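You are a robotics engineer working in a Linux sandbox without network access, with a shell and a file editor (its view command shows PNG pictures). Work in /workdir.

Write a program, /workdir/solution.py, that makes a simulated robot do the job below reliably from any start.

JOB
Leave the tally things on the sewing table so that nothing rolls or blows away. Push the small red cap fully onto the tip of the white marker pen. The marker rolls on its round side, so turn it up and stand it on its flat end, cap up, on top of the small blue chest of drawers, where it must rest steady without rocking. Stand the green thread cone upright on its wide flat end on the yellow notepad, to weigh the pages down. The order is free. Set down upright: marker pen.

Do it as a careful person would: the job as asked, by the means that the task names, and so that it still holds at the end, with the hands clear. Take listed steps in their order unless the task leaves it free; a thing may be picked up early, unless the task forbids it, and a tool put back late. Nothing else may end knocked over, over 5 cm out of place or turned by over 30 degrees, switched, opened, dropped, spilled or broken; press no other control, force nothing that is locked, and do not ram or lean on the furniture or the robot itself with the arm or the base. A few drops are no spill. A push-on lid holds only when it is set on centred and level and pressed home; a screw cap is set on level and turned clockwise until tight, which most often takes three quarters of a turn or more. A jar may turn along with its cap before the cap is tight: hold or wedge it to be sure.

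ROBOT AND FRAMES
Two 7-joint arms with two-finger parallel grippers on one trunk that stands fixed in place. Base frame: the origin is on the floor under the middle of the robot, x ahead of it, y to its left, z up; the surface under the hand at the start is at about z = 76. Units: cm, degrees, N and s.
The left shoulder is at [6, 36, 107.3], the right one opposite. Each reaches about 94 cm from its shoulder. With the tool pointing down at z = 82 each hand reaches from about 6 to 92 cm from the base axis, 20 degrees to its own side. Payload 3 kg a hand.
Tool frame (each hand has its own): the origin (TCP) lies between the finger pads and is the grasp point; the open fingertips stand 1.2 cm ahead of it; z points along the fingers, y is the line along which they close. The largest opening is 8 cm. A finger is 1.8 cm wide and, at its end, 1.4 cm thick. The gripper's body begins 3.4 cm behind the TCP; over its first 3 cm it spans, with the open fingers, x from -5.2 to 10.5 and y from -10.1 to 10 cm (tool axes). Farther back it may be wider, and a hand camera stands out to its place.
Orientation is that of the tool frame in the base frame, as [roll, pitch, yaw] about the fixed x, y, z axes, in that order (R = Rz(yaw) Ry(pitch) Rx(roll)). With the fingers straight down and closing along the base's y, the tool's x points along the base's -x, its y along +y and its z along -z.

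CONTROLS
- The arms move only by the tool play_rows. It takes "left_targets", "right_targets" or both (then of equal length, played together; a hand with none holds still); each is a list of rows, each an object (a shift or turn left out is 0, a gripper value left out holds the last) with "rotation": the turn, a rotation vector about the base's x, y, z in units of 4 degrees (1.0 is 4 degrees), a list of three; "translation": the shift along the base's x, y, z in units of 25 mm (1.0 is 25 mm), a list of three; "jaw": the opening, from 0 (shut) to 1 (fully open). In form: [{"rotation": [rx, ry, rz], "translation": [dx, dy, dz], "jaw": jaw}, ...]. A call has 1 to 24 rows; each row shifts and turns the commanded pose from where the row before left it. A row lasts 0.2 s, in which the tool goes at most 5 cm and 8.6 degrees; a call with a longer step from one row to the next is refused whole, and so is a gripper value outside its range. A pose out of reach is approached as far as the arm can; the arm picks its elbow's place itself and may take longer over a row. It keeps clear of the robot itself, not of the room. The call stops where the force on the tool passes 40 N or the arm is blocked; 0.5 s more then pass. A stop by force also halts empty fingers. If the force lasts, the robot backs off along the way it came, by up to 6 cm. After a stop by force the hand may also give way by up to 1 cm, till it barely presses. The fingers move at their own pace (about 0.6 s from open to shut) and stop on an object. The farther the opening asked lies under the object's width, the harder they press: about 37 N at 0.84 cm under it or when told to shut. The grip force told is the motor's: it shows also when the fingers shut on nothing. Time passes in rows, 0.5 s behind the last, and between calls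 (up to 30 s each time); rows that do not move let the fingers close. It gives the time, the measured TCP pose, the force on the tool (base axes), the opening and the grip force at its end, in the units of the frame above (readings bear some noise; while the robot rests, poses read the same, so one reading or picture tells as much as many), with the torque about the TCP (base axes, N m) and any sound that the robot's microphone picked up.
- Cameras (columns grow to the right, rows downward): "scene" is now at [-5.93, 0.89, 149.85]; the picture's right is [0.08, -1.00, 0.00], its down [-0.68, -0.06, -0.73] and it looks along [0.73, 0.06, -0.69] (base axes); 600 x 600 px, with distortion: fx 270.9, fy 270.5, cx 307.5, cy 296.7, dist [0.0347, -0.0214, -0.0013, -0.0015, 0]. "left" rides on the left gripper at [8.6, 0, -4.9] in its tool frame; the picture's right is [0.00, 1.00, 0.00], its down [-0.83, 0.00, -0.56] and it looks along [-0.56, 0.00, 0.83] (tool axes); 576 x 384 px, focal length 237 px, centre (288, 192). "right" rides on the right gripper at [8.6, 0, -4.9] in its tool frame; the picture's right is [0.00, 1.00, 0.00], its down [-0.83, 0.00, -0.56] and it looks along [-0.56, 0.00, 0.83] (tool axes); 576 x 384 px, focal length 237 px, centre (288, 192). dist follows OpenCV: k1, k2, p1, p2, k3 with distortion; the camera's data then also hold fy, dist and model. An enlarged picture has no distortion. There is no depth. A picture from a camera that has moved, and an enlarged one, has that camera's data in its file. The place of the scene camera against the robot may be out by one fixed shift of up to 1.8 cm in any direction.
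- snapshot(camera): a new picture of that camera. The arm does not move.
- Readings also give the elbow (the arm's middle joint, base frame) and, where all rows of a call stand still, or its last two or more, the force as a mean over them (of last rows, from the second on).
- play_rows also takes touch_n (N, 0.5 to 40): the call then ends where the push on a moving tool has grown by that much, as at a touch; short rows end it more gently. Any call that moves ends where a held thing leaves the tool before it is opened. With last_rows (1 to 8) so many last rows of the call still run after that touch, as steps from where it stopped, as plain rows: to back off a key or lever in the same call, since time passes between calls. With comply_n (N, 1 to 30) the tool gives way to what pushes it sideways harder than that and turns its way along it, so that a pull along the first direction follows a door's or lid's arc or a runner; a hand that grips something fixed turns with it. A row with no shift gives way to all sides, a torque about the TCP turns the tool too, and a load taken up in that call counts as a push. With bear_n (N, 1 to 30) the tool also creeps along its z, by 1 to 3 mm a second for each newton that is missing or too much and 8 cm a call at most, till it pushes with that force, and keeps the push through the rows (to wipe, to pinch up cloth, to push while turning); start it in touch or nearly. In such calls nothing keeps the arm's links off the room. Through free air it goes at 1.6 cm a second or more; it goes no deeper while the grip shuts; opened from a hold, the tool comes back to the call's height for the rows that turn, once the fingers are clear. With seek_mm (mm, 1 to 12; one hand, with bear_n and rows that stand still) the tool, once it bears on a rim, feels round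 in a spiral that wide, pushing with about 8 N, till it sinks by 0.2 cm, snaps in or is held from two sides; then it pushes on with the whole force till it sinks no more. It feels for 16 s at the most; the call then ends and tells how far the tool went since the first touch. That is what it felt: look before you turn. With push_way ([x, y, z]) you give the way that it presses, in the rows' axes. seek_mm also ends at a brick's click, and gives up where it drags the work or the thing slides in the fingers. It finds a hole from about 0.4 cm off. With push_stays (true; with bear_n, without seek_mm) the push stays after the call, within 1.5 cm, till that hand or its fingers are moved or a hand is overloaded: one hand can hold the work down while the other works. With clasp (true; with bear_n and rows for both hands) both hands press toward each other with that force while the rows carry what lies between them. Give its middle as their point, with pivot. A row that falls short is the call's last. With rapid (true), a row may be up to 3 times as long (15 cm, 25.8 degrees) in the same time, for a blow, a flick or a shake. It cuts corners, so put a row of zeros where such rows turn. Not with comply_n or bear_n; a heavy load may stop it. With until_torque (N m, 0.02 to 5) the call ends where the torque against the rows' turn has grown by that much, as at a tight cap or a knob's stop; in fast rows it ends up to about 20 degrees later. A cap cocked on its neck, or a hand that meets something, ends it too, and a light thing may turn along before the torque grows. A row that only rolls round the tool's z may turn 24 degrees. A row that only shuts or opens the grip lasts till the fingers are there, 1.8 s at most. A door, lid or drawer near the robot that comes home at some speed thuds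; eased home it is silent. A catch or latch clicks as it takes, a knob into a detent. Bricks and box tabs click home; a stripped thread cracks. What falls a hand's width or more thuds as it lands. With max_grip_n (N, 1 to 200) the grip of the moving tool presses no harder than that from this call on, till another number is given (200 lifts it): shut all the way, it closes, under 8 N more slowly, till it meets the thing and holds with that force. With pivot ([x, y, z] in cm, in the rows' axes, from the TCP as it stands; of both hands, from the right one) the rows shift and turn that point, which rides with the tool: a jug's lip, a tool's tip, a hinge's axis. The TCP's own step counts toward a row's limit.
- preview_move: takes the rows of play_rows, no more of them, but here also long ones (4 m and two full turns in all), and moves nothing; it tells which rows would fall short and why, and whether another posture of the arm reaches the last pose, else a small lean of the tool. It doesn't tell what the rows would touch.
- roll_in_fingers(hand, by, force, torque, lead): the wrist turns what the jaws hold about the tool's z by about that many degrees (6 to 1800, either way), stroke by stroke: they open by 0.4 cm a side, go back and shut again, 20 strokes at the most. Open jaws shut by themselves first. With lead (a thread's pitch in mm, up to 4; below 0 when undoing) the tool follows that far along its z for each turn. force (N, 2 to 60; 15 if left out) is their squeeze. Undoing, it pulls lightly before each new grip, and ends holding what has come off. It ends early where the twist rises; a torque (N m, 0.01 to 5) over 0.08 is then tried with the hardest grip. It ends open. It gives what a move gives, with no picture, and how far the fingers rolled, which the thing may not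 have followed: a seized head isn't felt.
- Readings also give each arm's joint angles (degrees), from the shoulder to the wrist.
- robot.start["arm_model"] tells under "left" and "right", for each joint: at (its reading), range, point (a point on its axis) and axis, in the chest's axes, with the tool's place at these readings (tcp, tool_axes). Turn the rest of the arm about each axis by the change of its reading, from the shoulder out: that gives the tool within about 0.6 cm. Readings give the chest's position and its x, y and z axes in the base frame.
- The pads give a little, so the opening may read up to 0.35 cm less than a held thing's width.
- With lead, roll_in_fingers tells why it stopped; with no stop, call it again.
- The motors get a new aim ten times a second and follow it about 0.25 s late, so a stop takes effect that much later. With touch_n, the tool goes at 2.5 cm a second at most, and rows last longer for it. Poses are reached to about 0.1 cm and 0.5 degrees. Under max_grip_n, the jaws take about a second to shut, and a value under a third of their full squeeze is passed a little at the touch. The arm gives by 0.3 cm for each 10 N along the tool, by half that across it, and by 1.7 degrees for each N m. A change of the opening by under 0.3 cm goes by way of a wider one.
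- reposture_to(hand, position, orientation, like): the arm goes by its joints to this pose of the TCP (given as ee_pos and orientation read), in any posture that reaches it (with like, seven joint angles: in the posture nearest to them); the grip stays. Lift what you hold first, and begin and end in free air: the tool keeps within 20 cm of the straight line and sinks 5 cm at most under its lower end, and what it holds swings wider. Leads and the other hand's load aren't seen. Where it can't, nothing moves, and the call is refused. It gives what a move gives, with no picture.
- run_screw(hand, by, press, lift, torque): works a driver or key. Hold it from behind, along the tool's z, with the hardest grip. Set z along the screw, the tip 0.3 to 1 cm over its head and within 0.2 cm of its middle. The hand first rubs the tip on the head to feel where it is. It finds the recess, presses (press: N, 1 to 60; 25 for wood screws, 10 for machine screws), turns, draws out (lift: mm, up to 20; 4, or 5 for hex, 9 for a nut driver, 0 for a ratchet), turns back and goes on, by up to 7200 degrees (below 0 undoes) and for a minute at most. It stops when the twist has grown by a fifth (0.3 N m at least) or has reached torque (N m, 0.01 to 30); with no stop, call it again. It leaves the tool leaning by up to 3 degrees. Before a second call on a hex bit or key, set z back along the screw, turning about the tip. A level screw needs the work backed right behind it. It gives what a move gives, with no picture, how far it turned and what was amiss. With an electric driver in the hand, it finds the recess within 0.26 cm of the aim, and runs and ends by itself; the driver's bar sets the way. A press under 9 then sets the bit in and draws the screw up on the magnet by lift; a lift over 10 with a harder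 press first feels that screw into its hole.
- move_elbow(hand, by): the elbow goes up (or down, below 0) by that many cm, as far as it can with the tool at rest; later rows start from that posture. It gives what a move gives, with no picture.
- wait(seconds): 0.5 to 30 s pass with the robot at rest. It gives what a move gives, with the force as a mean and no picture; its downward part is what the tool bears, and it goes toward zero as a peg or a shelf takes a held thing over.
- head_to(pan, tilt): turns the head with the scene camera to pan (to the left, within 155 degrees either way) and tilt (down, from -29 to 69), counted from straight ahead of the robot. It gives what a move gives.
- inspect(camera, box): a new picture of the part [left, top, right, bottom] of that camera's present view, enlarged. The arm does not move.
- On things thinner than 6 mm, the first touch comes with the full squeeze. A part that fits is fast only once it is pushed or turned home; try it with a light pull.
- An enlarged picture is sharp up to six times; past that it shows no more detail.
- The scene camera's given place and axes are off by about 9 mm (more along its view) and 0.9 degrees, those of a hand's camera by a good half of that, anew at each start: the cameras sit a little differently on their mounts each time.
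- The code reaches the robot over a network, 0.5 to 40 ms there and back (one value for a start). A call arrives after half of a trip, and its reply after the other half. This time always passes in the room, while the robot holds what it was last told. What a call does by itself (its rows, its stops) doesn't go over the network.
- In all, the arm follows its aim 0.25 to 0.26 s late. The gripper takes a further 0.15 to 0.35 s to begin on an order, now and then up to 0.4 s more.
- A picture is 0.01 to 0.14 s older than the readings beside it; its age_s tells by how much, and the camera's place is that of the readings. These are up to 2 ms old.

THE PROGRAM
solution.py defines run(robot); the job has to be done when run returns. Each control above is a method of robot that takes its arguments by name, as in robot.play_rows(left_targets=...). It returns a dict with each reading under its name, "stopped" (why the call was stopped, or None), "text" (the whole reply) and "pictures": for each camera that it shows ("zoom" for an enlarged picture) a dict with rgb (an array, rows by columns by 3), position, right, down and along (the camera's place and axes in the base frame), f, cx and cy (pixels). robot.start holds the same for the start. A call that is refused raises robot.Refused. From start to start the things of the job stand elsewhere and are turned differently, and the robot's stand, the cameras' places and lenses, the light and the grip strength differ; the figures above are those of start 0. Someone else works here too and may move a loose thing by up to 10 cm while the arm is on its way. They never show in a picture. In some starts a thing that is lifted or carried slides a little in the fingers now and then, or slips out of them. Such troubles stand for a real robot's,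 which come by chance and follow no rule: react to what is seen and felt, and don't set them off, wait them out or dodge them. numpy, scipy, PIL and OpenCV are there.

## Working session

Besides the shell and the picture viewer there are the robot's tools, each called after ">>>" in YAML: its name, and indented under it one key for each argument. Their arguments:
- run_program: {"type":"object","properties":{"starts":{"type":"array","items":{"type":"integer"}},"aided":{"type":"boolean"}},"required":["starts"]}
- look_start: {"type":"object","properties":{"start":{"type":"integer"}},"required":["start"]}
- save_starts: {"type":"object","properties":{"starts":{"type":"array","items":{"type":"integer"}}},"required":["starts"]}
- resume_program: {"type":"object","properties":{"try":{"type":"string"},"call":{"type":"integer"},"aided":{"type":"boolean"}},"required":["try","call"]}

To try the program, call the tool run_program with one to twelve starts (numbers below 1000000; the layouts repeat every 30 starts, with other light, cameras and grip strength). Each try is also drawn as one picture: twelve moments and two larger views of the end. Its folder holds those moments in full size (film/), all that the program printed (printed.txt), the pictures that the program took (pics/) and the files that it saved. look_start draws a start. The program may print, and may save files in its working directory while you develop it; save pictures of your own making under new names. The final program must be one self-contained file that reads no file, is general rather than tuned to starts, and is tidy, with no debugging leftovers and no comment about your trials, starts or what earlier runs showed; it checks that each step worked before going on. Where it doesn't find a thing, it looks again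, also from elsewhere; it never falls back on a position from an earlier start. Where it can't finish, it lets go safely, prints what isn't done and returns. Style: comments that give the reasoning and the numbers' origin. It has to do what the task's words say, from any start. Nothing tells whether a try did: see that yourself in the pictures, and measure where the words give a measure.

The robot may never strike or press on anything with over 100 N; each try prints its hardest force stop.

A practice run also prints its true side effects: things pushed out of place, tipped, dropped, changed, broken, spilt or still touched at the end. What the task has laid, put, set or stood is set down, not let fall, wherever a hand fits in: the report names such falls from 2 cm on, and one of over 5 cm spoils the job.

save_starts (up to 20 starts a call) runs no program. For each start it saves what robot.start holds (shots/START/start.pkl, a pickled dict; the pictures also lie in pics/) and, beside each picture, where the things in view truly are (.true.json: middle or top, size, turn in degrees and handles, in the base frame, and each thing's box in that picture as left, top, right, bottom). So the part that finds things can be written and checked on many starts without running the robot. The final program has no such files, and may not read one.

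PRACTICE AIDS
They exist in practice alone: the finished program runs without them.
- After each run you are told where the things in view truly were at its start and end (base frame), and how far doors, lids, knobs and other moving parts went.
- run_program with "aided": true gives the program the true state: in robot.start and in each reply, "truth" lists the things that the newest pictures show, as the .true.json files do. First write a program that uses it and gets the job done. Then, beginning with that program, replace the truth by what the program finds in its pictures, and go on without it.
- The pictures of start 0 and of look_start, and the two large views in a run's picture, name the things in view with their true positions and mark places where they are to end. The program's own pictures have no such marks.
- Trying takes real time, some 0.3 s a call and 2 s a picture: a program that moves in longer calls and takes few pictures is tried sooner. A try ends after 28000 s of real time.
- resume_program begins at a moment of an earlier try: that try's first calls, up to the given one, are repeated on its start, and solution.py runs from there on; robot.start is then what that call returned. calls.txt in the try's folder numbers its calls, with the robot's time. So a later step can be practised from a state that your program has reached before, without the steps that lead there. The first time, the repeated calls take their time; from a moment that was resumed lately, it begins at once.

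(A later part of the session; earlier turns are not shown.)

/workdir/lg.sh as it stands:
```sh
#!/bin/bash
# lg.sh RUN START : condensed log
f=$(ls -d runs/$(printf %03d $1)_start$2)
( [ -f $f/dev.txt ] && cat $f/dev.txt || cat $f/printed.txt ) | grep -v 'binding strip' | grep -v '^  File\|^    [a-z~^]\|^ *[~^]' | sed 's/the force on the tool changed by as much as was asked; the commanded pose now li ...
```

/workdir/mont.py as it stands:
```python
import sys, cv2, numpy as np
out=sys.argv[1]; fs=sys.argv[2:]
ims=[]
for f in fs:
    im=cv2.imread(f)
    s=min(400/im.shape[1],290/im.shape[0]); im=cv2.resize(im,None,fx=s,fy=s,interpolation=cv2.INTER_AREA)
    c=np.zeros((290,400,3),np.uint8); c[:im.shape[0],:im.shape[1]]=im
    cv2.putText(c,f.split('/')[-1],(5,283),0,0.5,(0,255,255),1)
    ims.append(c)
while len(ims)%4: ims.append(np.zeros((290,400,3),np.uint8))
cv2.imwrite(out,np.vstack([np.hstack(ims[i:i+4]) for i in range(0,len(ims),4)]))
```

```bash
cd /workdir; ./lg.sh 46 24 230 | sed -n '/#118 peer/,$p' | head -48 | sed 's/chest \[[^]]*\] | //; s/notep \[[^]]*\] | //; s/green \[[^]]*\]//' | cut -c1-170; ls runs/046_start24/pics | grep png | sed -n '34,70p' | tr '\n' ' '
```

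```text
#118 peer 1.4s 
 #120 travel 0.1s right #0 [ 69.75 -21.57 103. 25. 0. -15. ] q [ 8 14 4 111 3 41 -15] t=187.8
 #122 look 2.0s right  | marke [1.46 0.01] | cap [-0.17 1.88 -1.54]L
#122 peer 2.1s 
 #122 plan 0.1s left cap [] []
 #122 plan 0.1s right cap [] []
 #123 travel 0.0s left #0 [ 65.52 30.36 103. 0. 0. 15. ] q [-25 23 35 96 -11 80 13] t=191.5
 #125 look 1.2s left  | marke [1.46 0.01]
 #125 peer 1.3s 
 #127 travel 0.0s right #0 [ 69.8 -21.6 103. 25. 0. -15. ] q [ 8 14 4 111 3 41 -15] t=194.2
 #129 look 1.7s right  | marke [1.46 0.01] | cap [-0.13 1.82 -1.54]L
 #129 peer 1.7s 
 #129 plan 0.1s left cap [] []
 #129 plan 0.1s right cap [] []
>> Setback: no hand can take the cap where it has to go.
#129 recover 0.0s 
 #129 plan 0.1s left cap [] []
 #129 plan 0.1s right cap [] []
 #130 travel 0.0s left #0 [ 65.57 30.3 103. 0. 0. 15. ] q [-25 23 35 95 -11 80 13] t=197.7
 #132 look 1.2s left  | marke [1.46 0.01]
 #132 peer 1.3s 
 #134 travel 0.0s right #0 [ 63.09 -19.72 103. 25. 0. -15. ] q [ 10 4 6 125 3 37 -11] t=200.4
 #137 look 3.6s right  | marke [1.46 0.01]
 #137 peer 3.7s 
 #138 travel 0.1s left #0 [ 74.31 32.59 103. 0. 0. 15. ] q [-18 42 32 66 -18 92 12] t=205.4
 #140 look 1.4s left  | marke [1.46 0.01]
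 #140 peer 1.5s 
 #141 travel 0.1s left #0 [ 68.79 28.91 103. 0. 0. 15. ] q [-21 30 35 86 -14 84 15] t=208.2
 #142 look 0.6s left  | marke [1.46 0.01]
 #142 peer 0.7s 
 #143 travel 0.1s left #0 [ 65.1 21.75 103. 0. 0. 15. ] q [-20 26 39 93 -12 81 22] t=210.3
 #146 look 2.6s left  | marke [1.46 0.01]
 #146 peer 2.7s 
 #147 travel 0.1s right #0 [ 65.1 -24.25 103. 0. 0. 15. ] q [ 9 20 2 95 2 80 10] t=215.2
 #148 look 1.3s right  | marke [1.46 0.01]
 #148 peer 1.4s 
 #149 travel 0.1s left #0 [ 75.49 21.75 103. 0. 0.] q [-14 36 34 80 -21 71 22] t=217.8
 #152 look 3.6s left  | marke [-0.07 0.01]
 #152 peer 3.7s 
 #153 travel 0.1s right #0 [ 77.49 -24.25 103. 0. 0.] q [ 9 35 1 75 0 71 10] t=223.7
 #154 look 0.7s right  | marke [-0.07 0.01]
 #154 peer 0.8s 
 #155 travel 0.1s left #0 [ 60.62 10.46 103. -50. 0.] q [-23 18 52 109 -17 60 -14] t=226.6
 #157 look 2.4s left  | marke [-0.07 0.01]
 #157 peer 2.6s 
 #158 travel 0.1s right #0 [ 83.5 -28.06 103. 25. 0. -15. ] q [ 0 37 6 75 2 54 -21] t=231.3
 #159 look 1.2s right  | marke [-0.07 0.01]
 #159 peer 1.3s 
112_zoom.png 119_zoom.png 121_zoom.png 123_left.png 124_zoom.png 132_zoom.png 133_zoom.png 134_zoom.png 135_zoom.png 141_left.png 142_zoom.png 143_scene.png 145_right.png 146_zoom.png 148_left.png 149_zoom.png 150_scene.png 152_right.png 153_zoom.png 155_left.png 156_zoom.png 157_scene.png 159_right.png 160_zoom.png 161_zoom.png 163_left.png 164_zoom.png 166_left.png 169_left.png 170_zoom.png 171_zoom.png 173_right.png 175_left.png 176_zoom.png 177_zoom.png 180_right.png 182_left.png 
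```

```bash
cd /workdir; p=runs/046_start24/pics; python3 mont.py /tmp/m.png $p/141_left.png $p/142_zoom.png $p/146_zoom.png $p/164_zoom.png $p/170_zoom.png $p/176_zoom.png $p/177_zoom.png $p/182_left.png;  ./lg.sh 46 24 230 | grep -n "Setback\|focus\|plan" | sed -n '18,44p' | cut -c1-150
```

```text
49: #86 focus 1.1s cap True [-0.01 0.02 0.05] tilt 0.0/0 at [58.0, 19.8, 78.3]
50: #88 focus 1.1s cap True [-0.06 0.12 0.05] tilt 0.0/0 at [58.0, 19.8, 78.3]
59:#103 focus 0.3s marker pen True [-0.04 0.01] tilt 0.0/0 at [65.1, 30.8, 82.1]
62:>> Setback: the cap does not show in the fingers as it should.
73: #122 plan 0.1s left cap [] []
74: #122 plan 0.1s right cap [] []
81: #129 plan 0.1s left cap [] []
82: #129 plan 0.1s right cap [] []
83:>> Setback: no hand can take the cap where it has to go.
85: #129 plan 0.1s left cap [] []
86: #129 plan 0.1s right cap [] []
126: #167 plan 0.5s left cap [] []
127: #167 plan 0.4s right cap [] []
128: #167 plan 0.6s left cap [] []
129: #167 plan 0.3s right cap [] []
136: #173 plan 0.5s left cap [] []
137: #173 plan 0.2s right cap [] []
138: #173 plan 1.6s left marker pen [(-150, 45), (-165, 45), (-150, 60), (105, 45), (120, 45), (105, 60)] [37. 38. 41. 44. 45. 48.]
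141: #176 focus 0.5s marker pen False n/a
151: #186 plan 1.2s left marker pen [(-165, 45), (-150, 45), (-150, 60), (105, 45), (120, 45), (90, 45)] [38. 40. 44. 44. 44. 45.]
154: #189 focus 0.4s marker pen False n/a
161: #195 plan 1.5s left marker pen [(-165, 45), (-150, 45), (-150, 60), (105, 45), (120, 45), (90, 45)] [39. 40. 44. 44. 44. 45.]
164: #198 focus 0.5s marker pen False n/a
177: #211 plan 1.4s left marker pen [(-165, 45), (135, 45), (-150, 45), (120, 45), (105, 45), (90, 45)] [41. 42. 42. 43. 44. 45.]
180: #214 focus 0.4s marker pen False n/a
187: #221 plan 1.1s left marker pen [(-165, 45), (-150, 45), (-150, 60), (105, 45), (120, 45), (90, 45)] [38. 39. 43. 44. 45. 45.]
190: #224 focus 0.4s marker pen False n/a
```

View /tmp/m.png

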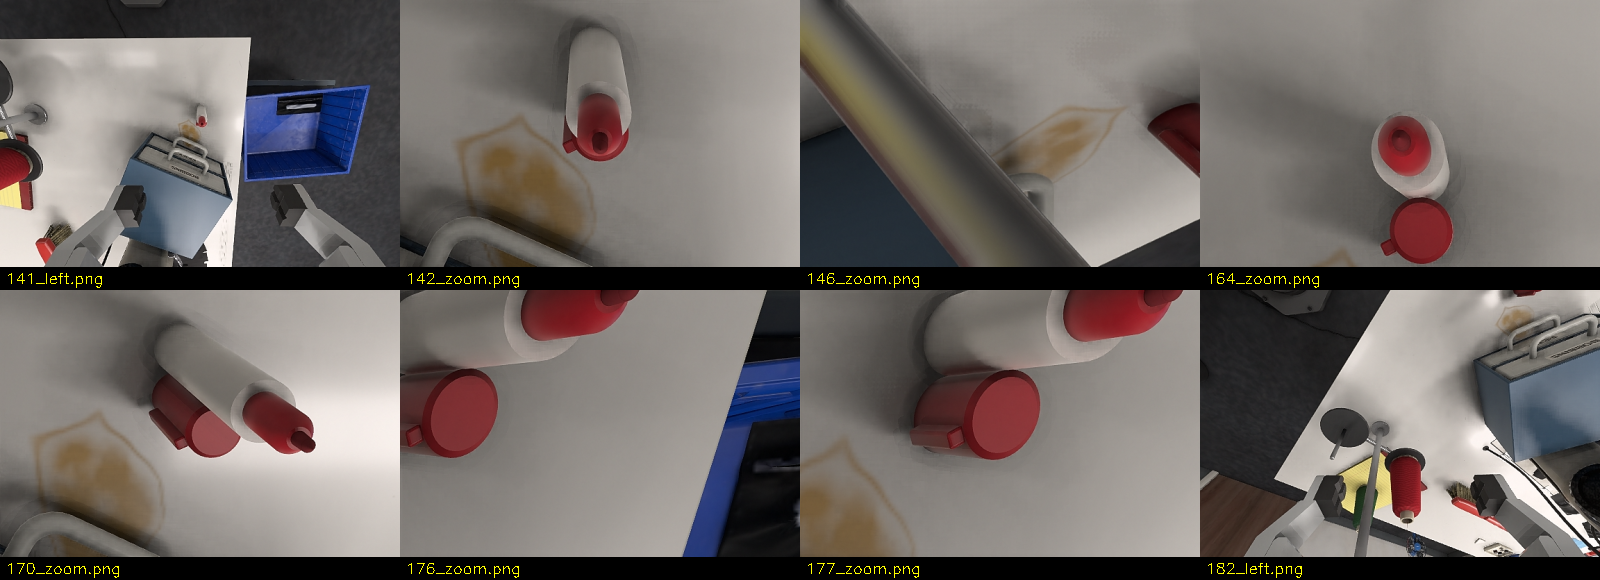

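```bash
cd /workdir && cat build.sh && wc -l src/*.py && cat src/d_job.py
```

```text
#!/bin/bash
cd /workdir
if [ "$1" = final ]; then cat src/a_head.py src/b_see.py src/c_move.py src/d_job.py > solution.py
else cat src/a_head.py src/b_see.py src/c_move.py src/d_job.py src/z_dev.py $1 > solution.py; fi
python3 -c "import ast;ast.parse(open('solution.py').read())"
   201 src/a_head.py
   422 src/b_see.py
   331 src/c_move.py
   735 src/d_job.py
    38 src/x_corner.py
    17 src/x_drop.py
    14 src/x_edge.py
     8 src/x_hand.py
    27 src/x_lay.py
    34 src/x_lay2.py
    12 src/x_miss.py
    62 src/x_sweep.py
    78 src/z_dev.py
  1979 total
# ----------------------------------------------------------------------------------- the job

GOOD_FIT = 0.33             # misfit; a right match leaves under 0.2, a wrong one mostly over 0.5
HOVER = 7.0                 # this far back from a grip the thing is in the middle of the picture
CLEAR_Z = 91.0              # with the TCP this high the fingers pass over cone, chest and standing pen
HEADINGS = np.arange(-240, 241, 15)
TILTS = (-45, -35, -25, -12, 0, 15, 30, 45, 60, 75)
LYING_TILTS = {-35: 8, -25: 0, -18: 0, -12: 0, -5: 0, 5: 8, 15: 12}     # with what speaks against each
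HOOK_LEAN = 22.0            # leaning so, the cap's low rim passes the neck's top before its high rim lands


@dataclass(frozen=True)
class Grip:
    """How a kind of thing is taken."""
    standing: dict          # heights on its axis to choose from when it stands, each with what speaks against it
    lying: dict             # the same when it lies
    width: float
    opening: float          # with which the fingers come to it
    askew: int              # the most by which this opening lets them come askew to it when it lies
    lift: float = 2.5       # how high over a surface it is carried

    def fits(self, opening):
        return 0.7 < opening / self.width < 1.4


# Standing things are taken high, so that their tops stay off the gripper's body. A lying one is
# taken near its middle, yet far enough from its foot for the hand to clear the table once it is level.
# The cone can slide 3.2 cm and still be held; it should then not yet catch on the pad.
GRIPS = {CONE: Grip({9.2: 0}, {7.0: 0, 8.5: 5}, 5.2, 8.0, 12, 4.2),
         PEN: Grip({7.0: 0}, {5.8: 0, 4.6: 2, 7.0: 12, 8.0: 20}, 1.7, 4.5, 36),
         CAP: Grip({2.5: 0, 3.3: 5}, {2.5: 0, 3.2: 3}, 1.8, 4.5, 36),
         CAPPED: Grip({11.25: 0}, {6.5: 0, 5.0: 3, 8.0: 3, 11.25: 10}, 1.7, 4.5, 36)}


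def settled(hold):
    """The pose of a thing in the tool once the flat pads have pushed it straight and to their middle."""
    axis = hold[:3, 2]
    on_axis = moved(hold, UP * (-hold[:3, 3] @ axis))
    turn = np.eye(4)
    turn[:3, :3] = Rotation.align_vectors([axis * (1, 0, 1)], [axis])[0].as_matrix()
    return pose(on_axis * (1, 0, 1)) @ turn @ pose(-on_axis) @ hold


def framing(shape, matrix, margin):
    """Points that a picture of a thing's coloured parts has to take in."""
    return surroundings(np.vstack(shape.coloured), matrix, margin)


class Job:
    def __init__(self, robot):
        self.link = Link(robot)
        self.arms = [Arm(name, self.link) for name in HANDS]
        self.scene = None
        self.loose = [CHEST, CONE, PAD, CAP, PEN]       # large things first: they hide the small ones
        self.tried = []                                 # the stances of all grips so far

    # Finding things

    def scene_view(self, picture=None):
        picture = picture or self.link.call("snapshot", camera="scene")["pictures"]["scene"]
        camera = np.eye(4)
        camera[:3] = np.c_[picture["right"], picture["down"], picture["along"], picture["position"]]
        return View(picture, camera, white_gains(picture))

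    def survey(self):
        pictures = self.link.robot.start["pictures"]
        hand_views = [arm.view_of(pictures[arm.name]) for arm in self.arms]
        views = hand_views + [self.scene_view(pictures["scene"])]
        table = find_table(views)
        for pan in (0, 45, -45, 90, -90):
            if table is None:
                self.link.call("head_to", pan=pan, tilt=45)
                views.append(self.scene_view())
                table = find_table(views)
        if table is None:
            raise Trouble("the table was not found")
        self.scene = Scene(table)
        for arm, other in zip(self.arms, self.arms[::-1]):
            arm.scene, arm.other = self.scene, other
        for arm, view in zip(self.arms, hand_views):
            self.look(arm, view)

    def look(self, arm, view=None):
        """Bring what is known of the loose things up to date with what a hand's camera shows."""
        scene, things = self.scene, self.scene.things
        view = view or arm.view_of(arm.snapshot())
        close_ups = {}

        def explains(shape, point):
            gap = view.project(moved(things[shape], shape.middle)) - view.project(point)
            return np.linalg.norm(gap) * view.depth(point) / view.f < 1.5

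        def close_up(point):
            pixel = tuple(view.project(point).round())
            if pixel not in close_ups:
                close_ups[pixel] = arm.view_of(arm.close_up(point + block(*[(-2.8, 2.8)] * 3)))
            return close_ups[pixel]

        for shape in self.loose:
            if shape is arm.load:
                continue
            known, lacking = scene.agreement(view, shape)
            unseen = shape in things and known == np.inf
            patches = scene.patches(view, shape)
            if shape.colour != "red":
                results = [scene.match(view, shape, *patch) for patch in patches]
            elif unseen or lacking < 0.5 or shape in things and any(explains(shape, point) for point, _ in patches):
                continue
            else:   # a few pixels wide in the whole picture, so each patch that may be it is enlarged
                results = [scene.match(close_up(point), shape, point, floor) for point, floor in patches
                           if not any(other.colour == "red" and explains(other, point) for other in things)]
            error, matrix = best(results)
            # What is known gives way only to a clearly better match.
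            if error < (0.08 if unseen else min(0.6 * known, GOOD_FIT)):
                things[shape] = matrix
            elif 0.55 < lacking < np.inf and view.depth(things[shape][:3, 3]) < 40:
                scene.forget(shape)     # it is gone; farther off, a pole could have hidden it

    def focus(self, arm, shape, picture=None):
        """Measure a thing from close by, where it is thought to be; forget it if it is not there."""
        matrix = self.scene.things.get(shape)
        if matrix is None:
            return False
        view = arm.view_of(picture or arm.close_up(framing(shape, matrix, 1.0)))
        point = moved(matrix, shape.middle)
        error, matrix = self.scene.match(view, shape, point, self.scene.floor(point))
        # The glossy table mirrors things and widens their outlines, so a match in the expected place may be poorer.
        if error < GOOD_FIT or error < 1.7 * GOOD_FIT and np.linalg.norm(moved(matrix, shape.middle) - point) < 0.4:
            self.scene.things[shape] = matrix
            return True
        self.scene.forget(shape)
        return False

    def nearest_arms(self, point):
        return sorted(self.arms, key=lambda arm: np.linalg.norm(arm.chain.points[0] - point))

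    def peer(self, point, side=0):
        """Look at a point from above, from a height at which the hand clears all loose things."""
        facing = heading_of(self.scene.table[:3, 0]) + side
        stances = np.array([(0, 0, 0, facing + turn, 0, tilt)
                            for tilt in (15, 0, 30, -15) for turn in (0, -25, 25, -50, 50)], float)
        for stance in stances:
            camera = tool_pose(stance) @ CAMERA_MOUNT
            sight = camera[:3, :3] @ (0, -0.1, 1)       # a little above the picture's middle, off the fingers
            stance[:3] = point + sight * (TABLE_Z + 27 + camera[2, 3] - point[2]) / sight[2] - camera[:3, 3]
        for arm in self.nearest_arms(point):
            costs = arm.cost(np.stack([np.tile(arm.aim, (len(stances), 1)), stances], 1), arm.reading("joint angles"),
                             8, self.scene.obstacles(), ends_only=True)[0] + np.arange(len(stances)) / 5
            if np.isfinite(costs).any():
                arm.travel(stances[np.argsort(costs)[:min(np.isfinite(costs).sum(), 4)]], 8.0)
                self.look(arm)
                return

    def likely_points(self, shape):
        """Where to look for a thing: where it last was, where the head sees its colour, then all over."""
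        if shape in self.scene.last_seen:
            yield self.scene.last_seen[shape][:3, 3], 0
        for point, _ in self.scene.patches(self.scene_view(), shape):
            yield point, 0
        for side in (0, -70, 70):
            for x, y in ((14, 22), (14, -24), (32, 22), (34, -24), (14, 4), (48, -20)):
                yield moved(self.scene.table, (x, y, 0)), side

    def need(self, shape):
        """The pose of a thing, after a search if it is not known."""
        if shape not in self.scene.things and any(arm.load for arm in self.arms):
            raise Trouble(f"the {shape.name} is out of sight, and a search needs empty hands")
        for point, side in self.likely_points(shape) if shape not in self.scene.things else ():
            try:
                self.peer(point, side)
            except Trouble as trouble:
                print(f"While looking for the {shape.name}: {trouble}.")
            if shape in self.scene.things:
                break
        if shape not in self.scene.things:
            raise Missing(f"the {shape.name} is nowhere to be seen on the table")
        return self.scene.things[shape]

    def check_hold(self, arm, picture=None):
        """Make sure that the load is still held, and measure how it now sits in the fingers."""
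        shape = arm.load
        if not GRIPS[shape].fits(arm.opening):
            raise Trouble(f"the {shape.name} is no longer in the fingers")
        for margin in (1.2, 5.0):
            view = arm.view_of(picture or arm.close_up(framing(shape, arm.pose @ arm.hold, margin)))
            error, hold = self.scene.match_held(view, shape, arm.pose, arm.hold)
            if error < GOOD_FIT:
                arm.hold = hold
                return
            picture = None
        raise Trouble(f"the {shape.name} does not show in the fingers as it should")

    # Choosing grips and places

    def sidestep(self, shape, matrix, stances):
        """Shift grips of the wide open fingers off a lying thing's middle, where that gives the hand room.

        So it is got out of a corner: as the fingers shut, they sweep in what lies between them.
        """
        offsets = block((0, -0.6, 0.6, -1.2, 1.2), (0, -1.3, 1.3, -2.6, 2.6), (0,))
        level = np.swapaxes(tool_turns(stances * (1, 1, 1, 1, 0, 0)), 1, 2)
        options = shifted(stances[:, None], offsets @ level)
        places, turns = options[..., None, :3], tool_turns(stances)[:, None]
        balls = np.vstack([HAND_BALLS, finger_balls(8.0)])
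        room = self.scene.room(balls[:, :3] @ np.swapaxes(turns, 2, 3) + places,
                               skip=(shape, *self.scene.bases(matrix[:3, 3]))) - balls[:, 3]
        costs = 30 * np.exp(-room.min(2) / 1.2) + 4 * np.linalg.norm(offsets, axis=1)
        # Its axis has to cross the pads, which are 1.8 cm wide, and the fingers have to come down beside it.
        axis = moved(matrix, np.outer(np.linspace(0.6, shape.height - 0.6, 25), UP))
        ahead, aside, _ = np.moveaxis(np.abs((axis - places) @ turns), -1, 0)
        radius = shape.prisms[0].radius
        caught = (ahead < 0.7).any(2) & ((aside < 3.8 - radius) | (ahead > 1.2 + radius)).all(2)
        costs[~caught & offsets.any(1)] = np.inf
        return options[np.arange(len(options)), costs.argmin(1)]

    def grips(self, shape, matrix, to_stand):
        """Stances from which a thing can be gripped, what speaks against each, and where on it they grip."""
        grip = GRIPS[shape]
        facing = heading_of(matrix[:3, 2])
        if stands(matrix):
            choices = [(along, heading, tilt, cost) for along, cost in grip.standing.items()
                       for heading in HEADINGS for tilt in TILTS]
        elif to_stand:
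            # The camera is on the side of its top, so that it still shows when the thing is turned up.
            # Where room is short the pads may close askew: they then turn the thing into line.
            choices = [(along, facing + turn + askew, tilt, cost + abs(askew) / 2 + tilt_cost)
                       for along, cost in grip.lying.items() for tilt, tilt_cost in LYING_TILTS.items()
                       for turn in (-180, 180) for askew in range(-grip.askew, grip.askew + 1, 12)]
        else:
            # Only to move it, any grip of the wide open fingers will do; the cap even fits in lengthwise.
            most = {CONE: 15, CAP: 90}.get(shape, 60)
            askews = {heading: abs(wrapped(heading - facing, 180)) for heading in facing % 15 + HEADINGS}
            choices = [(along, heading, tilt, cost + (askew / 12) ** 2 + abs(tilt) / 8)
                       for at, cost in grip.lying.items() for along in (at, shape.height - at)
                       for tilt in TILTS for heading, askew in askews.items() if askew < most + 1]
        alongs, headings, tilts, costs = np.array(choices, float).T
        points = moved(matrix, np.outer(alongs, UP))
        if shape is CONE and not stands(matrix):    # taken at its axis, it would reach up to the gripper's body
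            points[:, 2] += 0.6
        # The corners of the fingertips, 1.2 cm ahead and 0.9 cm aside, stay 0.2 cm off the surface.
        lowest = 1.2 * np.cos(np.radians(tilts)) + 0.9 * np.abs(np.sin(np.radians(tilts)))
        points[:, 2] = np.maximum(points[:, 2], self.scene.floor(points[0]) + lowest + 0.2)
        stances = np.c_[points, headings, 0 * tilts, tilts]
        if not to_stand and not stands(matrix):
            stances = self.sidestep(shape, matrix, stances)
            costs += 4 * np.linalg.norm(stances[:, :3] - points, axis=1)
        points, turns = stances[:, :3], tool_turns(stances)
        balls = local(matrix, HAND_BALLS[:, :3] @ np.swapaxes(turns, 1, 2) + points[:, None])
        gaps = np.min([prism.distance(balls) - HAND_BALLS[:, 3] for prism in shape.prisms], (0, 2))
        costs[gaps < 0.5] = np.inf
        for earlier in self.tried:      # if the thing is still there, a grip like that one did not lead on
            costs += 20 * ((np.linalg.norm(points - earlier[:3], axis=1) < 2)
                           & (np.abs(wrapped(headings - earlier[3])) < 10))
        if not stands(matrix):      # as it is turned into line, its ends should not push anything aside
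            lines = np.cross(turns[..., 1], UP)
            lines *= np.sign(lines @ matrix[:3, 2:3])
< truncated lines 277-450 >
... down, so a fresh grip is safer than to go on
                self.give_up_load(arm)
                self.tried.clear()      # the grip itself was a good one
                raise Trouble(f"the {shape.name} slid to the fingertips")
            with suppress(Slid):
                arm.go([shifted(arm.aim, UP * lack)], cm=1.0)
            self.check_hold(arm)

    def bring(self, arm, spots, height):
        """Carry the load to that height over the best of the spots; returns the spot."""
        # The cone tapers, but all that tells of a slide along cap or barrel is a twitch of the reading.
        give = 0.15 if arm.load is CONE else 0.025
        for _ in range(6):
            stances = self.places(arm, arm.aim, arm.reading("joint angles"), arm.load, arm.hold, spots)[0][:8]
            if not len(stances):
                break
            try:
                chosen = stances[arm.travel([shifted(stance, UP * height) for stance in stances], give=give)]
                return moved(tool_pose(chosen), arm.hold[:3, 3])
            except Slid:
                self.check_hold(arm)
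                self.lift(arm)
        raise Trouble(f"the {arm.name} hand cannot bring the {arm.load.name} to its place")

    def set_down(self, arm, spots):
        """Stand the load upright on one of the spots that spots() names, let go and draw back."""
        shape = arm.load
        for _ in range(5):
            foot = self.bring(arm, spots(), GRIPS[shape].lift)
            self.check_hold(arm)
            self.look(arm)
            if min(np.linalg.norm(foot - other) for other, _ in spots()) > 1.5:     # the place has been moved
                continue
            try:
                arm.go([upright(arm.hold, foot + UP * 2.0, arm.aim[3])], cm=0.7, degrees=3)
                if not arm.play([upright(arm.hold, foot - UP * 1.2, arm.aim[3])], cm=0.15, touch_n=2):
                    raise Trouble(f"the {shape.name} met no surface where it was to stand")
                return self.let_go(arm, foot)
            except Slid:
                self.check_hold(arm)
                self.lift(arm)
        raise Trouble(f"the {shape.name} did not come to stand on its place")

    def let_go(self, arm, foot):
        """Release a load that stands on the point foot, draw back and see that it stays standing."""
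        shape = arm.load
        self.scene.things[shape] = pose(foot)
        arm.load = arm.hold = None
        # Loosened first, the fingers still hem it in while it settles on its foot.
        arm.grip(arm.opening + 0.6)
        arm.grip(GRIPS[shape].opening)
        arm.go([drawn_back(arm.aim, HOVER)], cm=1.0)
        self.look(arm)
        if not self.focus(arm, shape) or not stands(self.scene.things[shape]):
            raise Trouble(f"the {shape.name} does not stand where it was set down")

    def give_up_load(self, arm):
        """Lower whatever is between the fingers until it bears on something, let go and rise."""
        arm.grip(0)     # fingers that have just lost a thing take a moment to meet
        drop = arm.aim[2] - self.scene.floor(arm.aim[:3]) - 1.5
        if arm.opening > 0.5 and drop > 0 and arm.reading("mean force")[2] < 0.8:      # more, and it bears already
            with suppress(Trouble):
                arm.play([shifted(arm.aim, -UP * drop)], cm=0.15, touch_n=2)
        self.scene.last_seen[arm.load] = pose((*arm.aim[:2], self.scene.floor(arm.aim[:3])))
        arm.load = arm.hold = None
        arm.grip(min(arm.opening + 2.8, 8))
        arm.go([shifted(arm.aim, UP * np.clip(CLEAR_Z - arm.aim[2], 4, 12))], cm=0.5, touch_n=4)
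        self.look(arm)

    # Capping

    def line_up(self, arm):
        """Hold the cap over the pen, and measure both in one picture, so that camera errors cancel."""
        for _ in range(4):
            if not stands(self.need(PEN)):
                raise Trouble("the pen is no longer standing")
            # It comes in so high that it would pass over the nib even if it had slid unnoticed.
            top = self.bring(arm, [(self.neck_top(), 0)], 4.3)
            self.check_hold(arm)
            # A tilted hand looks down along the cap, which then hides the neck: it is held just so far
            # beyond the pen that the lines of sight past its clip clear the neck, 2.5 to 5.5 cm under it.
            x, _, z = (tool_pose(upright(arm.hold, np.zeros(3), 0)) @ arm.mount)[:3, 3]
            hidden_from = min(x - (1.3 + x) * (z + below) / max(z - rim, 0.1)
                              for rim in (0, CAP_HEIGHT) for below in (2.5, 5.5))
            mouth = moved(pose(top, "Z", arm.aim[3]), (max(0.6 - hidden_from, 0), 0, 3.0))
            with suppress(Slid):
                arm.travel([upright(arm.hold, mouth, arm.aim[3])])
            self.look(arm)
            if PEN in self.scene.things:
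                picture = arm.close_up(np.vstack([framing(PEN, self.scene.things[PEN], 0.5),
                                                  framing(CAP, arm.pose @ arm.hold, 0.5)]))
                self.check_hold(arm, picture)
                if self.focus(arm, PEN, picture) and np.linalg.norm(self.neck_top() - top) < 1.0:
                    return
        raise Trouble("the cap could not be lined up with the pen")

    def slip_on(self, arm):
        """Get the cap's mouth 1 cm down over the neck; returns whether it went.

        The bore is only some 0.3 mm wider than the neck. If a straight try lands on the neck, the
        cap is leaned, its low rim is hooked round the neck, and it is straightened as it sinks.
        """
        top, heading = self.neck_top(), arm.aim[3]

        def at(rise, aside=0.0, lean=0.0):
            stance = upright(arm.hold, np.zeros(3), heading) + (0, 0, 0, 0, 0, lean)
            mouth = top + moved(pose((0, 0, 0), "Z", heading), (aside, 0, rise))
            return shifted(stance, mouth - moved(tool_pose(stance), arm.hold[:3, 3]))

        def feel(*stances):
            return arm.play(stances, cm=0.15, degrees=3, touch_n=3)

        def mouth_height():
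            return moved(arm.pose, arm.hold[:3, 3])[2] - top[2]

        arm.go([at(3.0), at(1.6)], cm=0.7)
        if not feel(at(-1.0)):
            return True
        if mouth_height() < 0.55:    # higher up it stands on the nib, too far off for the hook
            top[2] += mouth_height()
            ways = np.array([[at(0.55), at(0.5, 0.25 * side, HOOK_LEAN * side)] for side in (1, -1)])
            costs = arm.cost(ways, arm.reading("joint angles"), arm.opening, self.scene.obstacles(skip=(PEN,)))[0]
            side = (1, -1)[np.argmin(costs)]
            lean = HOOK_LEAN * side
            arm.go([at(0.55)])
            if np.isfinite(costs.min()):
                feel(at(0.5, 0.25 * side, lean), at(0.1, 0.25 * side, lean), at(0, -0.3 * side, lean),
                     at(-0.25, -0.3 * side), at(-1.0))
            if mouth_height() < -0.8:
                return True
        arm.go([shifted(arm.aim, UP * 0.6), at(1.6), at(3.0)], cm=0.5, degrees=4)
        return False

    def press_home(self, arm):
        """Push the cap down, with the table bearing the pen; returns whether it is heard or seen to be home."""
        # Home is 1.5 cm farther down. If nothing is met on the way there, the pen is not under the cap.
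        if arm.play([shifted(arm.aim, -UP * 2.2)], cm=0.15, touch_n=3):
            heard, still = self.link.readings["text"], {arm.name + "_targets": [{}] * 24}
            for force in (22, 30):
                heard += self.link.call("play_rows", **still, bear_n=force, push_way=[0, 0, -1])["text"]
                arm.aim = arm.stance
                if "snap" in heard:
                    return True
            self.check_hold(arm)
            if -0.5 < moved(arm.pose, arm.hold[:3, 3])[2] - self.scene.things[PEN][2, 3] - BARREL_TOP < 0.1:
                return True
        arm.go([shifted(arm.aim, UP * 6)], cm=0.5)
        return False

    def cap_pen(self):
        """Cap the standing pen and carry it by its cap on to the chest."""
        arm = self.take(CAP, lambda: [([(self.neck_top(), 0)], 0), (self.spots_on(CHEST), BARREL_TOP)])
        self.lift(arm)
        for _ in range(3):      # after that a fresh grip has the better chance
            self.line_up(arm)
            if self.slip_on(arm) and self.press_home(arm):
                break
        else:
            raise Trouble("the cap would not go home on the pen")
        foot = self.scene.remove(PEN)[:3, 3]
        self.loose = [CHEST, CONE, PAD, CAPPED]
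        arm.load, arm.hold = CAPPED, arm.hold @ pose(-UP * BARREL_TOP)
        if arm.barely_holds:    # it is then taken anew
            self.let_go(arm, foot)
        else:
            self.lift(arm)
            self.set_down(arm, lambda: self.spots_on(CHEST))

    # The two errands

    def stands_on(self, shape, base):
        matrix = self.need(shape)
        self.need(base)
        return (stands(matrix) and self.scene.over(base, matrix[:3, 3], 3.5)
                and abs(matrix[2, 3] - TABLE_Z - base.height) < 1)

    def transfer(self, shape, spots):
        arm = self.take(shape, lambda: [(spots(), 0)])
        self.lift(arm)
        self.set_down(arm, spots)

    def stand_on_table(self, shape, at_least=0.0):
        near = moved(self.need(shape), shape.middle)
        self.transfer(shape, lambda: self.free_spots(shape, near, at_least))

    def lay_anew(self, shape):
        """Take a lying thing in any grip and lay it in a free place, where it can be turned up."""
        near = moved(self.need(shape), shape.middle)
        arm = self.take(shape)
        arm.go([shifted(arm.aim, UP * 2.5)], cm=1.0)
        goals, costs = [], []
        for (foot, cost), heading in product(self.free_spots(shape, near, at_least=8.0), HEADINGS):
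            goal = np.r_[arm.aim[:3], heading, arm.aim[4:]]
            there = tool_pose(goal) @ arm.hold
            goals.append(shifted(goal, (foot - moved(there, UP * shape.height / 2)) * (1, 1, 0)))
            # Its top should point at the robot, but some 35 degrees aside, or the wrist would be straight.
            costs.append(cost + abs(abs(heading_of(-there[:3, 2] @ self.scene.table[:3, :3])) - 35) / 3)
        goals = np.reshape(goals, (-1, 6))
        costs += self.reach(arm, arm.aim, arm.reading("joint angles"), goals, shape, 8.0, TABLE_Z)[0]
        order = np.argsort(costs)[:min(np.isfinite(costs).sum(), 12)]
        for index in order:     # how well it could be turned up from each of the likeliest places
            self.scene.things[shape] = there = tool_pose(shifted(goals[index], -UP * 2.5)) @ arm.hold
            onward = [(self.free_spots(shape, moved(there, shape.middle)), 0)]
            costs[index] += self.plan(arm, shape, GRIPS[shape].opening, onward)[1].min(initial=200)
            self.scene.remove(shape)
        arm.travel(goals[order[np.argsort(costs[order])]])
        self.give_up_load(arm)

    def make_way(self, shape):
        """What cannot go in one move may go in two or three; and cap and pen may hem each other in."""
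        lies = not stands(self.need(shape))
        if lies or shape is not CAP:
            with suppress(Awkward):
                return self.stand_on_table(shape, at_least=8.0)
        if lies:
            with suppress(Awkward):
                return self.lay_anew(shape)
        if shape in (CAP, PEN):
            self.stand_on_table(PEN if shape is CAP else CAP, at_least=8.0)

    def cone_step(self):
        """Do the next thing for the cone; returns True if nothing was left to do."""
        if self.stands_on(CONE, PAD):
            return True
        self.transfer(CONE, lambda: self.spots_on(PAD))
        return False

    def marker_step(self):
        """Do the next thing for the marker; returns True if nothing was left to do."""
        if CAPPED in self.loose:
            if self.stands_on(CAPPED, CHEST):
                return True
            self.transfer(CAPPED, lambda: self.spots_on(CHEST))
        else:
            self.need(CAP)
            self.need(CHEST)
            if stands(self.need(PEN)):
                self.cap_pen()
            else:
                self.stand_on_table(PEN)
        return False

    def recover(self):
        """After trouble: stand what is still held on the table, or else let it go gently."""
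        for arm in self.arms:
            shape = arm.load
            if shape:
                with suppress(Trouble):
                    self.check_hold(arm)
                    self.set_down(arm, lambda: self.free_spots(shape, arm.aim[:3]))
            if arm.load:
                with suppress(Trouble):
                    self.give_up_load(arm)

    def park(self, arm):
        """Take a hand back to a little over where it began, if there is a free way."""
        if np.linalg.norm((arm.aim - arm.home)[:2]) > 1:
            with suppress(Trouble):
                arm.travel([shifted(arm.home, UP * rise) for rise in (3, 8, 14)], 8.0)
                self.look(arm)

    def attempt(self, step):
        """Repeat an errand's step until nothing is left to do; returns whether that was reached."""
        setbacks, awkward = Counter(), None
        for _ in range(16):
            try:
                if awkward:
                    self.make_way(awkward)
                elif step():
                    return True
                awkward = None
            except Trouble as trouble:
                print(f"Setback: {trouble}.")
                self.recover()
                setbacks[str(trouble)] += 1
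                if isinstance(trouble, Missing) or setbacks[str(trouble)] > 3:
                    break
                awkward = trouble.shape if isinstance(trouble, Awkward) and not awkward else None
        return False

    def run(self):
        """Do the job; returns what is not done."""
        self.survey()
        errands = [(self.cone_step, "the cone does not stand on the notepad"),
                   (self.marker_step, "the marker does not stand capped on the chest")]
        # The standing marker is easily upset, so it comes last. But where the cone is far from both
        # hands, one arm must reach round the thread stand for it, and is badly posed for fine work after.
        with suppress(Missing):
            if all(np.linalg.norm((self.need(CONE)[:3, 3] - arm.home[:3])[:2]) > 40 for arm in self.arms):
                errands.reverse()
        for _ in range(2):      # the second round sees to what was undone in the meantime
            undone = []
            for step, text in errands:
                if not self.attempt(step):
                    undone.append(text)
                for arm in self.arms:
                    self.park(arm)
        return undone


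def run(robot):
    try:
        undone = Job(robot).run()
    except Trouble as trouble:
        undone = [str(trouble), "neither the cone nor the marker has been put away"]
    print("Not done: " + "; ".join(undone) + "." if undone else "Done.")
```

```bash
cd /workdir && sed -n 275,452p src/d_job.py
```

```text
            more, joints[free] = arm.cost(np.stack([away, stances], 1)[free], joints[free], opening, obstacles,
                                          floor=floor)
            costs[free] += more
        return costs, joints

    def places(self, arm, origin, joints, shape, hold, spots):
        """Stances that stand a held thing on one of spots [(foot, cost)], best first, with cost and joints."""
        stances = np.array([upright(hold, np.zeros(3), heading) for heading in HEADINGS])
        stances = np.vstack([shifted(stances, np.tile(foot, (len(stances), 1))) for foot, _ in spots])
        foot = spots[0][0]
        hook = shape is CAP and PEN in self.scene.things and bool(np.linalg.norm(foot - self.neck_top()) < 3)
        floor = TABLE_Z if hook else foot[2]
        costs, joints = self.reach(arm, origin, joints, stances, shape, GRIPS[shape].opening, floor, hook)
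        costs += np.repeat([cost for _, cost in spots], len(HEADINGS))
        order = np.argsort(costs)[:np.isfinite(costs).sum()]
        return stances[order], costs[order], joints[order]

    def plan(self, arm, shape, opening, stages):
        """Grips, best first, with which a thing can be stood at a spot of each stage in turn, and their costs.

        A stage is (spots, height of the thing's origin over the spot).
        """
        matrix = self.scene.things[shape]
        stances, costs, alongs = self.grips(shape, matrix, to_stand=bool(stages))
        floor = self.scene.floor(moved(matrix, shape.middle))
        more, joints = self.reach(arm, arm.aim, arm.reading("joint angles"), stances, shape, opening, floor)
        costs += more
        totals, good = np.full(len(stances), np.inf), 0
        # Where a thing can be put depends on where and at what tilt it is gripped, not on the heading.
        while good < 10 and np.isfinite(costs).any():
            first = np.argmin(costs)
            origin, posture, onward = stances[first], joints[first], 0
            hold = settled(np.linalg.inv(tool_pose(origin)) @ matrix)
            for index, (spots, rise) in enumerate(stages):
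                ends, end_costs, end_joints = self.places(arm, origin, posture, shape, hold @ pose(-UP * rise), spots)
                if not len(ends):
                    onward += 100 if index else np.inf      # after a first stage it can be taken anew
                    break
                origin, posture, onward = ends[0], end_joints[0], onward + end_costs[0]
            alike = (alongs == alongs[first]) & (stances[:, 5] == stances[first, 5])
            totals[alike], costs[alike] = costs[alike] + onward, np.inf
            good += onward < 100
        order = np.argsort(totals)[:min(np.isfinite(totals).sum(), 6)]
        return stances[order], totals[order]

    def spots_on(self, base):
        """The middle of the chest or pad, and places round it that are still well in from the edges."""
        matrix, (half_x, half_y, _) = self.need(base), base.prisms[0].half
        offsets = [(x * (half_x - 6), y * (half_y - 6)) for x in (0, -1, 1) for y in (0, -1, 1)]
        return [(moved(matrix, (x, y, base.height)), 2.5 * np.hypot(x, y)) for x, y in offsets]

    def free_spots(self, shape, near, at_least=0.0):
        """Places on the table where a thing can stand with room round it: near a point, but that far from it."""
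        grid = np.array([(x, y, 0) for x in range(5, 35, 2) for y in range(-35, 36, 2)], float)
        feet = moved(self.scene.table, grid)
        room = self.scene.room(feet + 5 * UP, skip=(shape, PAD))
        # A thing that topples against another can mostly be taken again, one that goes over either edge never.
        edges = np.c_[grid[:, 0], TABLE_HALF_WIDTH - np.abs(grid[:, 1])]
        costs = 50 * np.exp(-room / 3) + 130 * np.exp(-edges / 4).sum(1)
        # The level hand needs room behind it, which the front of the table has; and a short way is a safe one.
        way = np.linalg.norm((feet - near)[:, :2], axis=1)
        costs += grid[:, 0] / 3 + way / 6 + (way / 8) ** 2
        for other in {CAP, PEN} & set(self.scene.things) - {shape}:     # the hand that takes either is 20 cm wide
            apart = np.linalg.norm((feet - moved(self.scene.things[other], other.middle))[:, :2], axis=1)
            costs += 10 * np.exp((11 - apart) / 2)
        free, spots = (room > shape.prisms[0].radius + 2) & (way >= at_least), []
        for index in np.argsort(costs):
            foot = feet[index]
            distinct = all(np.linalg.norm(foot - other) > 4.5 for other, _ in spots)
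            if free[index] and distinct and len(spots) < 10 and not self.scene.over(PAD, foot, -7):
                spots.append((foot, costs[index]))
        return spots

    def neck_top(self):
        return moved(self.need(PEN), UP * NECK_TOP)

    # Taking and setting down

    def approach(self, shape, opening, stages):
        """Bring a hand over a thing and see it from there; returns the arm and the stance of its grip."""
        watching, doubted = None, False
        for looks in range(6):
            onward = stages() if stages else []
            point = moved(self.need(shape), shape.middle)
            for arm in self.nearest_arms(point):
                grips, costs = self.plan(arm, shape, opening, onward)
                if len(grips):
                    break
            else:
                if watching or doubted:
                    raise Awkward(shape)
                self.scene.forget(shape)    # it may have been seen wrongly from afar
                doubted = True
                continue
            # The hand stays high until it has looked, for things may have been moved meanwhile.
            stations = drawn_back(grips, HOVER)
            stations[:, 2] = np.maximum(stations[:, 2], CLEAR_Z)
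            off = stations - arm.aim
            near = (np.linalg.norm(off[:, :3], axis=1) < 3) & (np.abs(off[:, 3:]).max(1) < 8)
            near &= costs <= costs[0] + 8 * looks       # at first only a grip about as good as the best will do
            if arm is watching and near.any():
                return arm, grips[near.argmax()]
            try:
                arm.travel(stations, opening)
            except Blocked:
                raise Awkward(shape) from None
            self.look(arm)
            watching = arm if self.focus(arm, shape) else None
        raise Trouble(f"the {shape.name} was never where the last look had shown it")

    def confirm(self, arm, shape):
        """Measure a thing afresh; returns by how much its place had to be put right."""
        before = self.scene.things[shape]
        if self.focus(arm, shape):
            after = self.scene.things[shape]
            shift = moved(after, shape.middle) - moved(before, shape.middle)
            if np.linalg.norm(shift) < 0.8 and after[:3, 2] @ before[:3, 2] > 0.99:
                return shift
        raise Trouble(f"the {shape.name} has been moved")

    def take(self, shape, stages=None):
        """Grip a thing in a way that suits the stages that stages() names, or else in any; returns the arm."""
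        opening = GRIPS[shape].opening if stages else 8.0
        arm, grip = self.approach(shape, opening, stages)
        self.tried.append(grip)
        hover = drawn_back(grip, HOVER)
        arm.travel([hover])
        try:
            # The last look is from between the fingers, where it is the most exact; a grip that only moves
            # a thing needs none, and may have its coloured end out of sight by then. A stop takes effect
            # 0.25 s late, so the last bit, where the fingertips come near the table, is crept.
            for short, step in ((0.7, 0.5), (0, 0.1)):
                if stages or short:
                    grip = shifted(grip, self.confirm(arm, shape))
                touched = arm.play([drawn_back(grip, short)], cm=step, touch_n=4)
                if touched and np.linalg.norm((arm.aim - grip)[:3]) > 0.4:
                    raise Trouble(f"the fingers touched something on their way to the {shape.name}")
            arm.grip(0)
            if not (GRIPS[shape].fits(arm.opening) if stages else arm.opening > 1):
                raise Trouble(f"the fingers shut to {arm.opening:.1f} cm, which is not the {shape.name}'s width")
        except Trouble:
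            arm.grip(opening)
            arm.play([hover], cm=1.0)
            raise
        arm.load, arm.hold = shape, settled(np.linalg.inv(arm.pose) @ self.scene.remove(shape))
        return arm

    def lift(self, arm):
        """Raise the load to the height at which it is carried, and see how it sits."""
        shape = arm.load
        for _ in range(4):
            points = np.vstack(shape.parts(arm.pose @ arm.hold))
            lack = self.scene.floor(points.mean(0)) + GRIPS[shape].lift - points[:, 2].min()
            if lack < 0.7:
                return
            if arm.barely_holds:    # it is all but down, so a fresh grip is safer than to go on
                self.give_up_load(arm)
                self.tried.clear()      # the grip itself was a good one
                raise Trouble(f"the {shape.name} slid to the fingertips")
            with suppress(Slid):
                arm.go([shifted(arm.aim, UP * lack)], cm=1.0)
            self.check_hold(arm)

    def bring(self, arm, spots, height):
        """Carry the load to that height over the best of the spots; returns the spot."""
        # The cone tapers, but all that tells of a slide along cap or barrel is a twitch of the reading.
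        give = 0.15 if arm.load is CONE else 0.025
        for _ in range(6):
            stances = self.places(arm, arm.aim, arm.reading("joint angles"), arm.load, arm.hold, spots)[0][:8]
            if not len(stances):
                break
            try:
                chosen = stances[arm.travel([shifted(stance, UP * height) for stance in stances], give=give)]
                return moved(tool_pose(chosen), arm.hold[:3, 3])
            except Slid:
                self.check_hold(arm)
                self.lift(arm)
        raise Trouble(f"the {arm.name} hand cannot bring the {arm.load.name} to its place")
```

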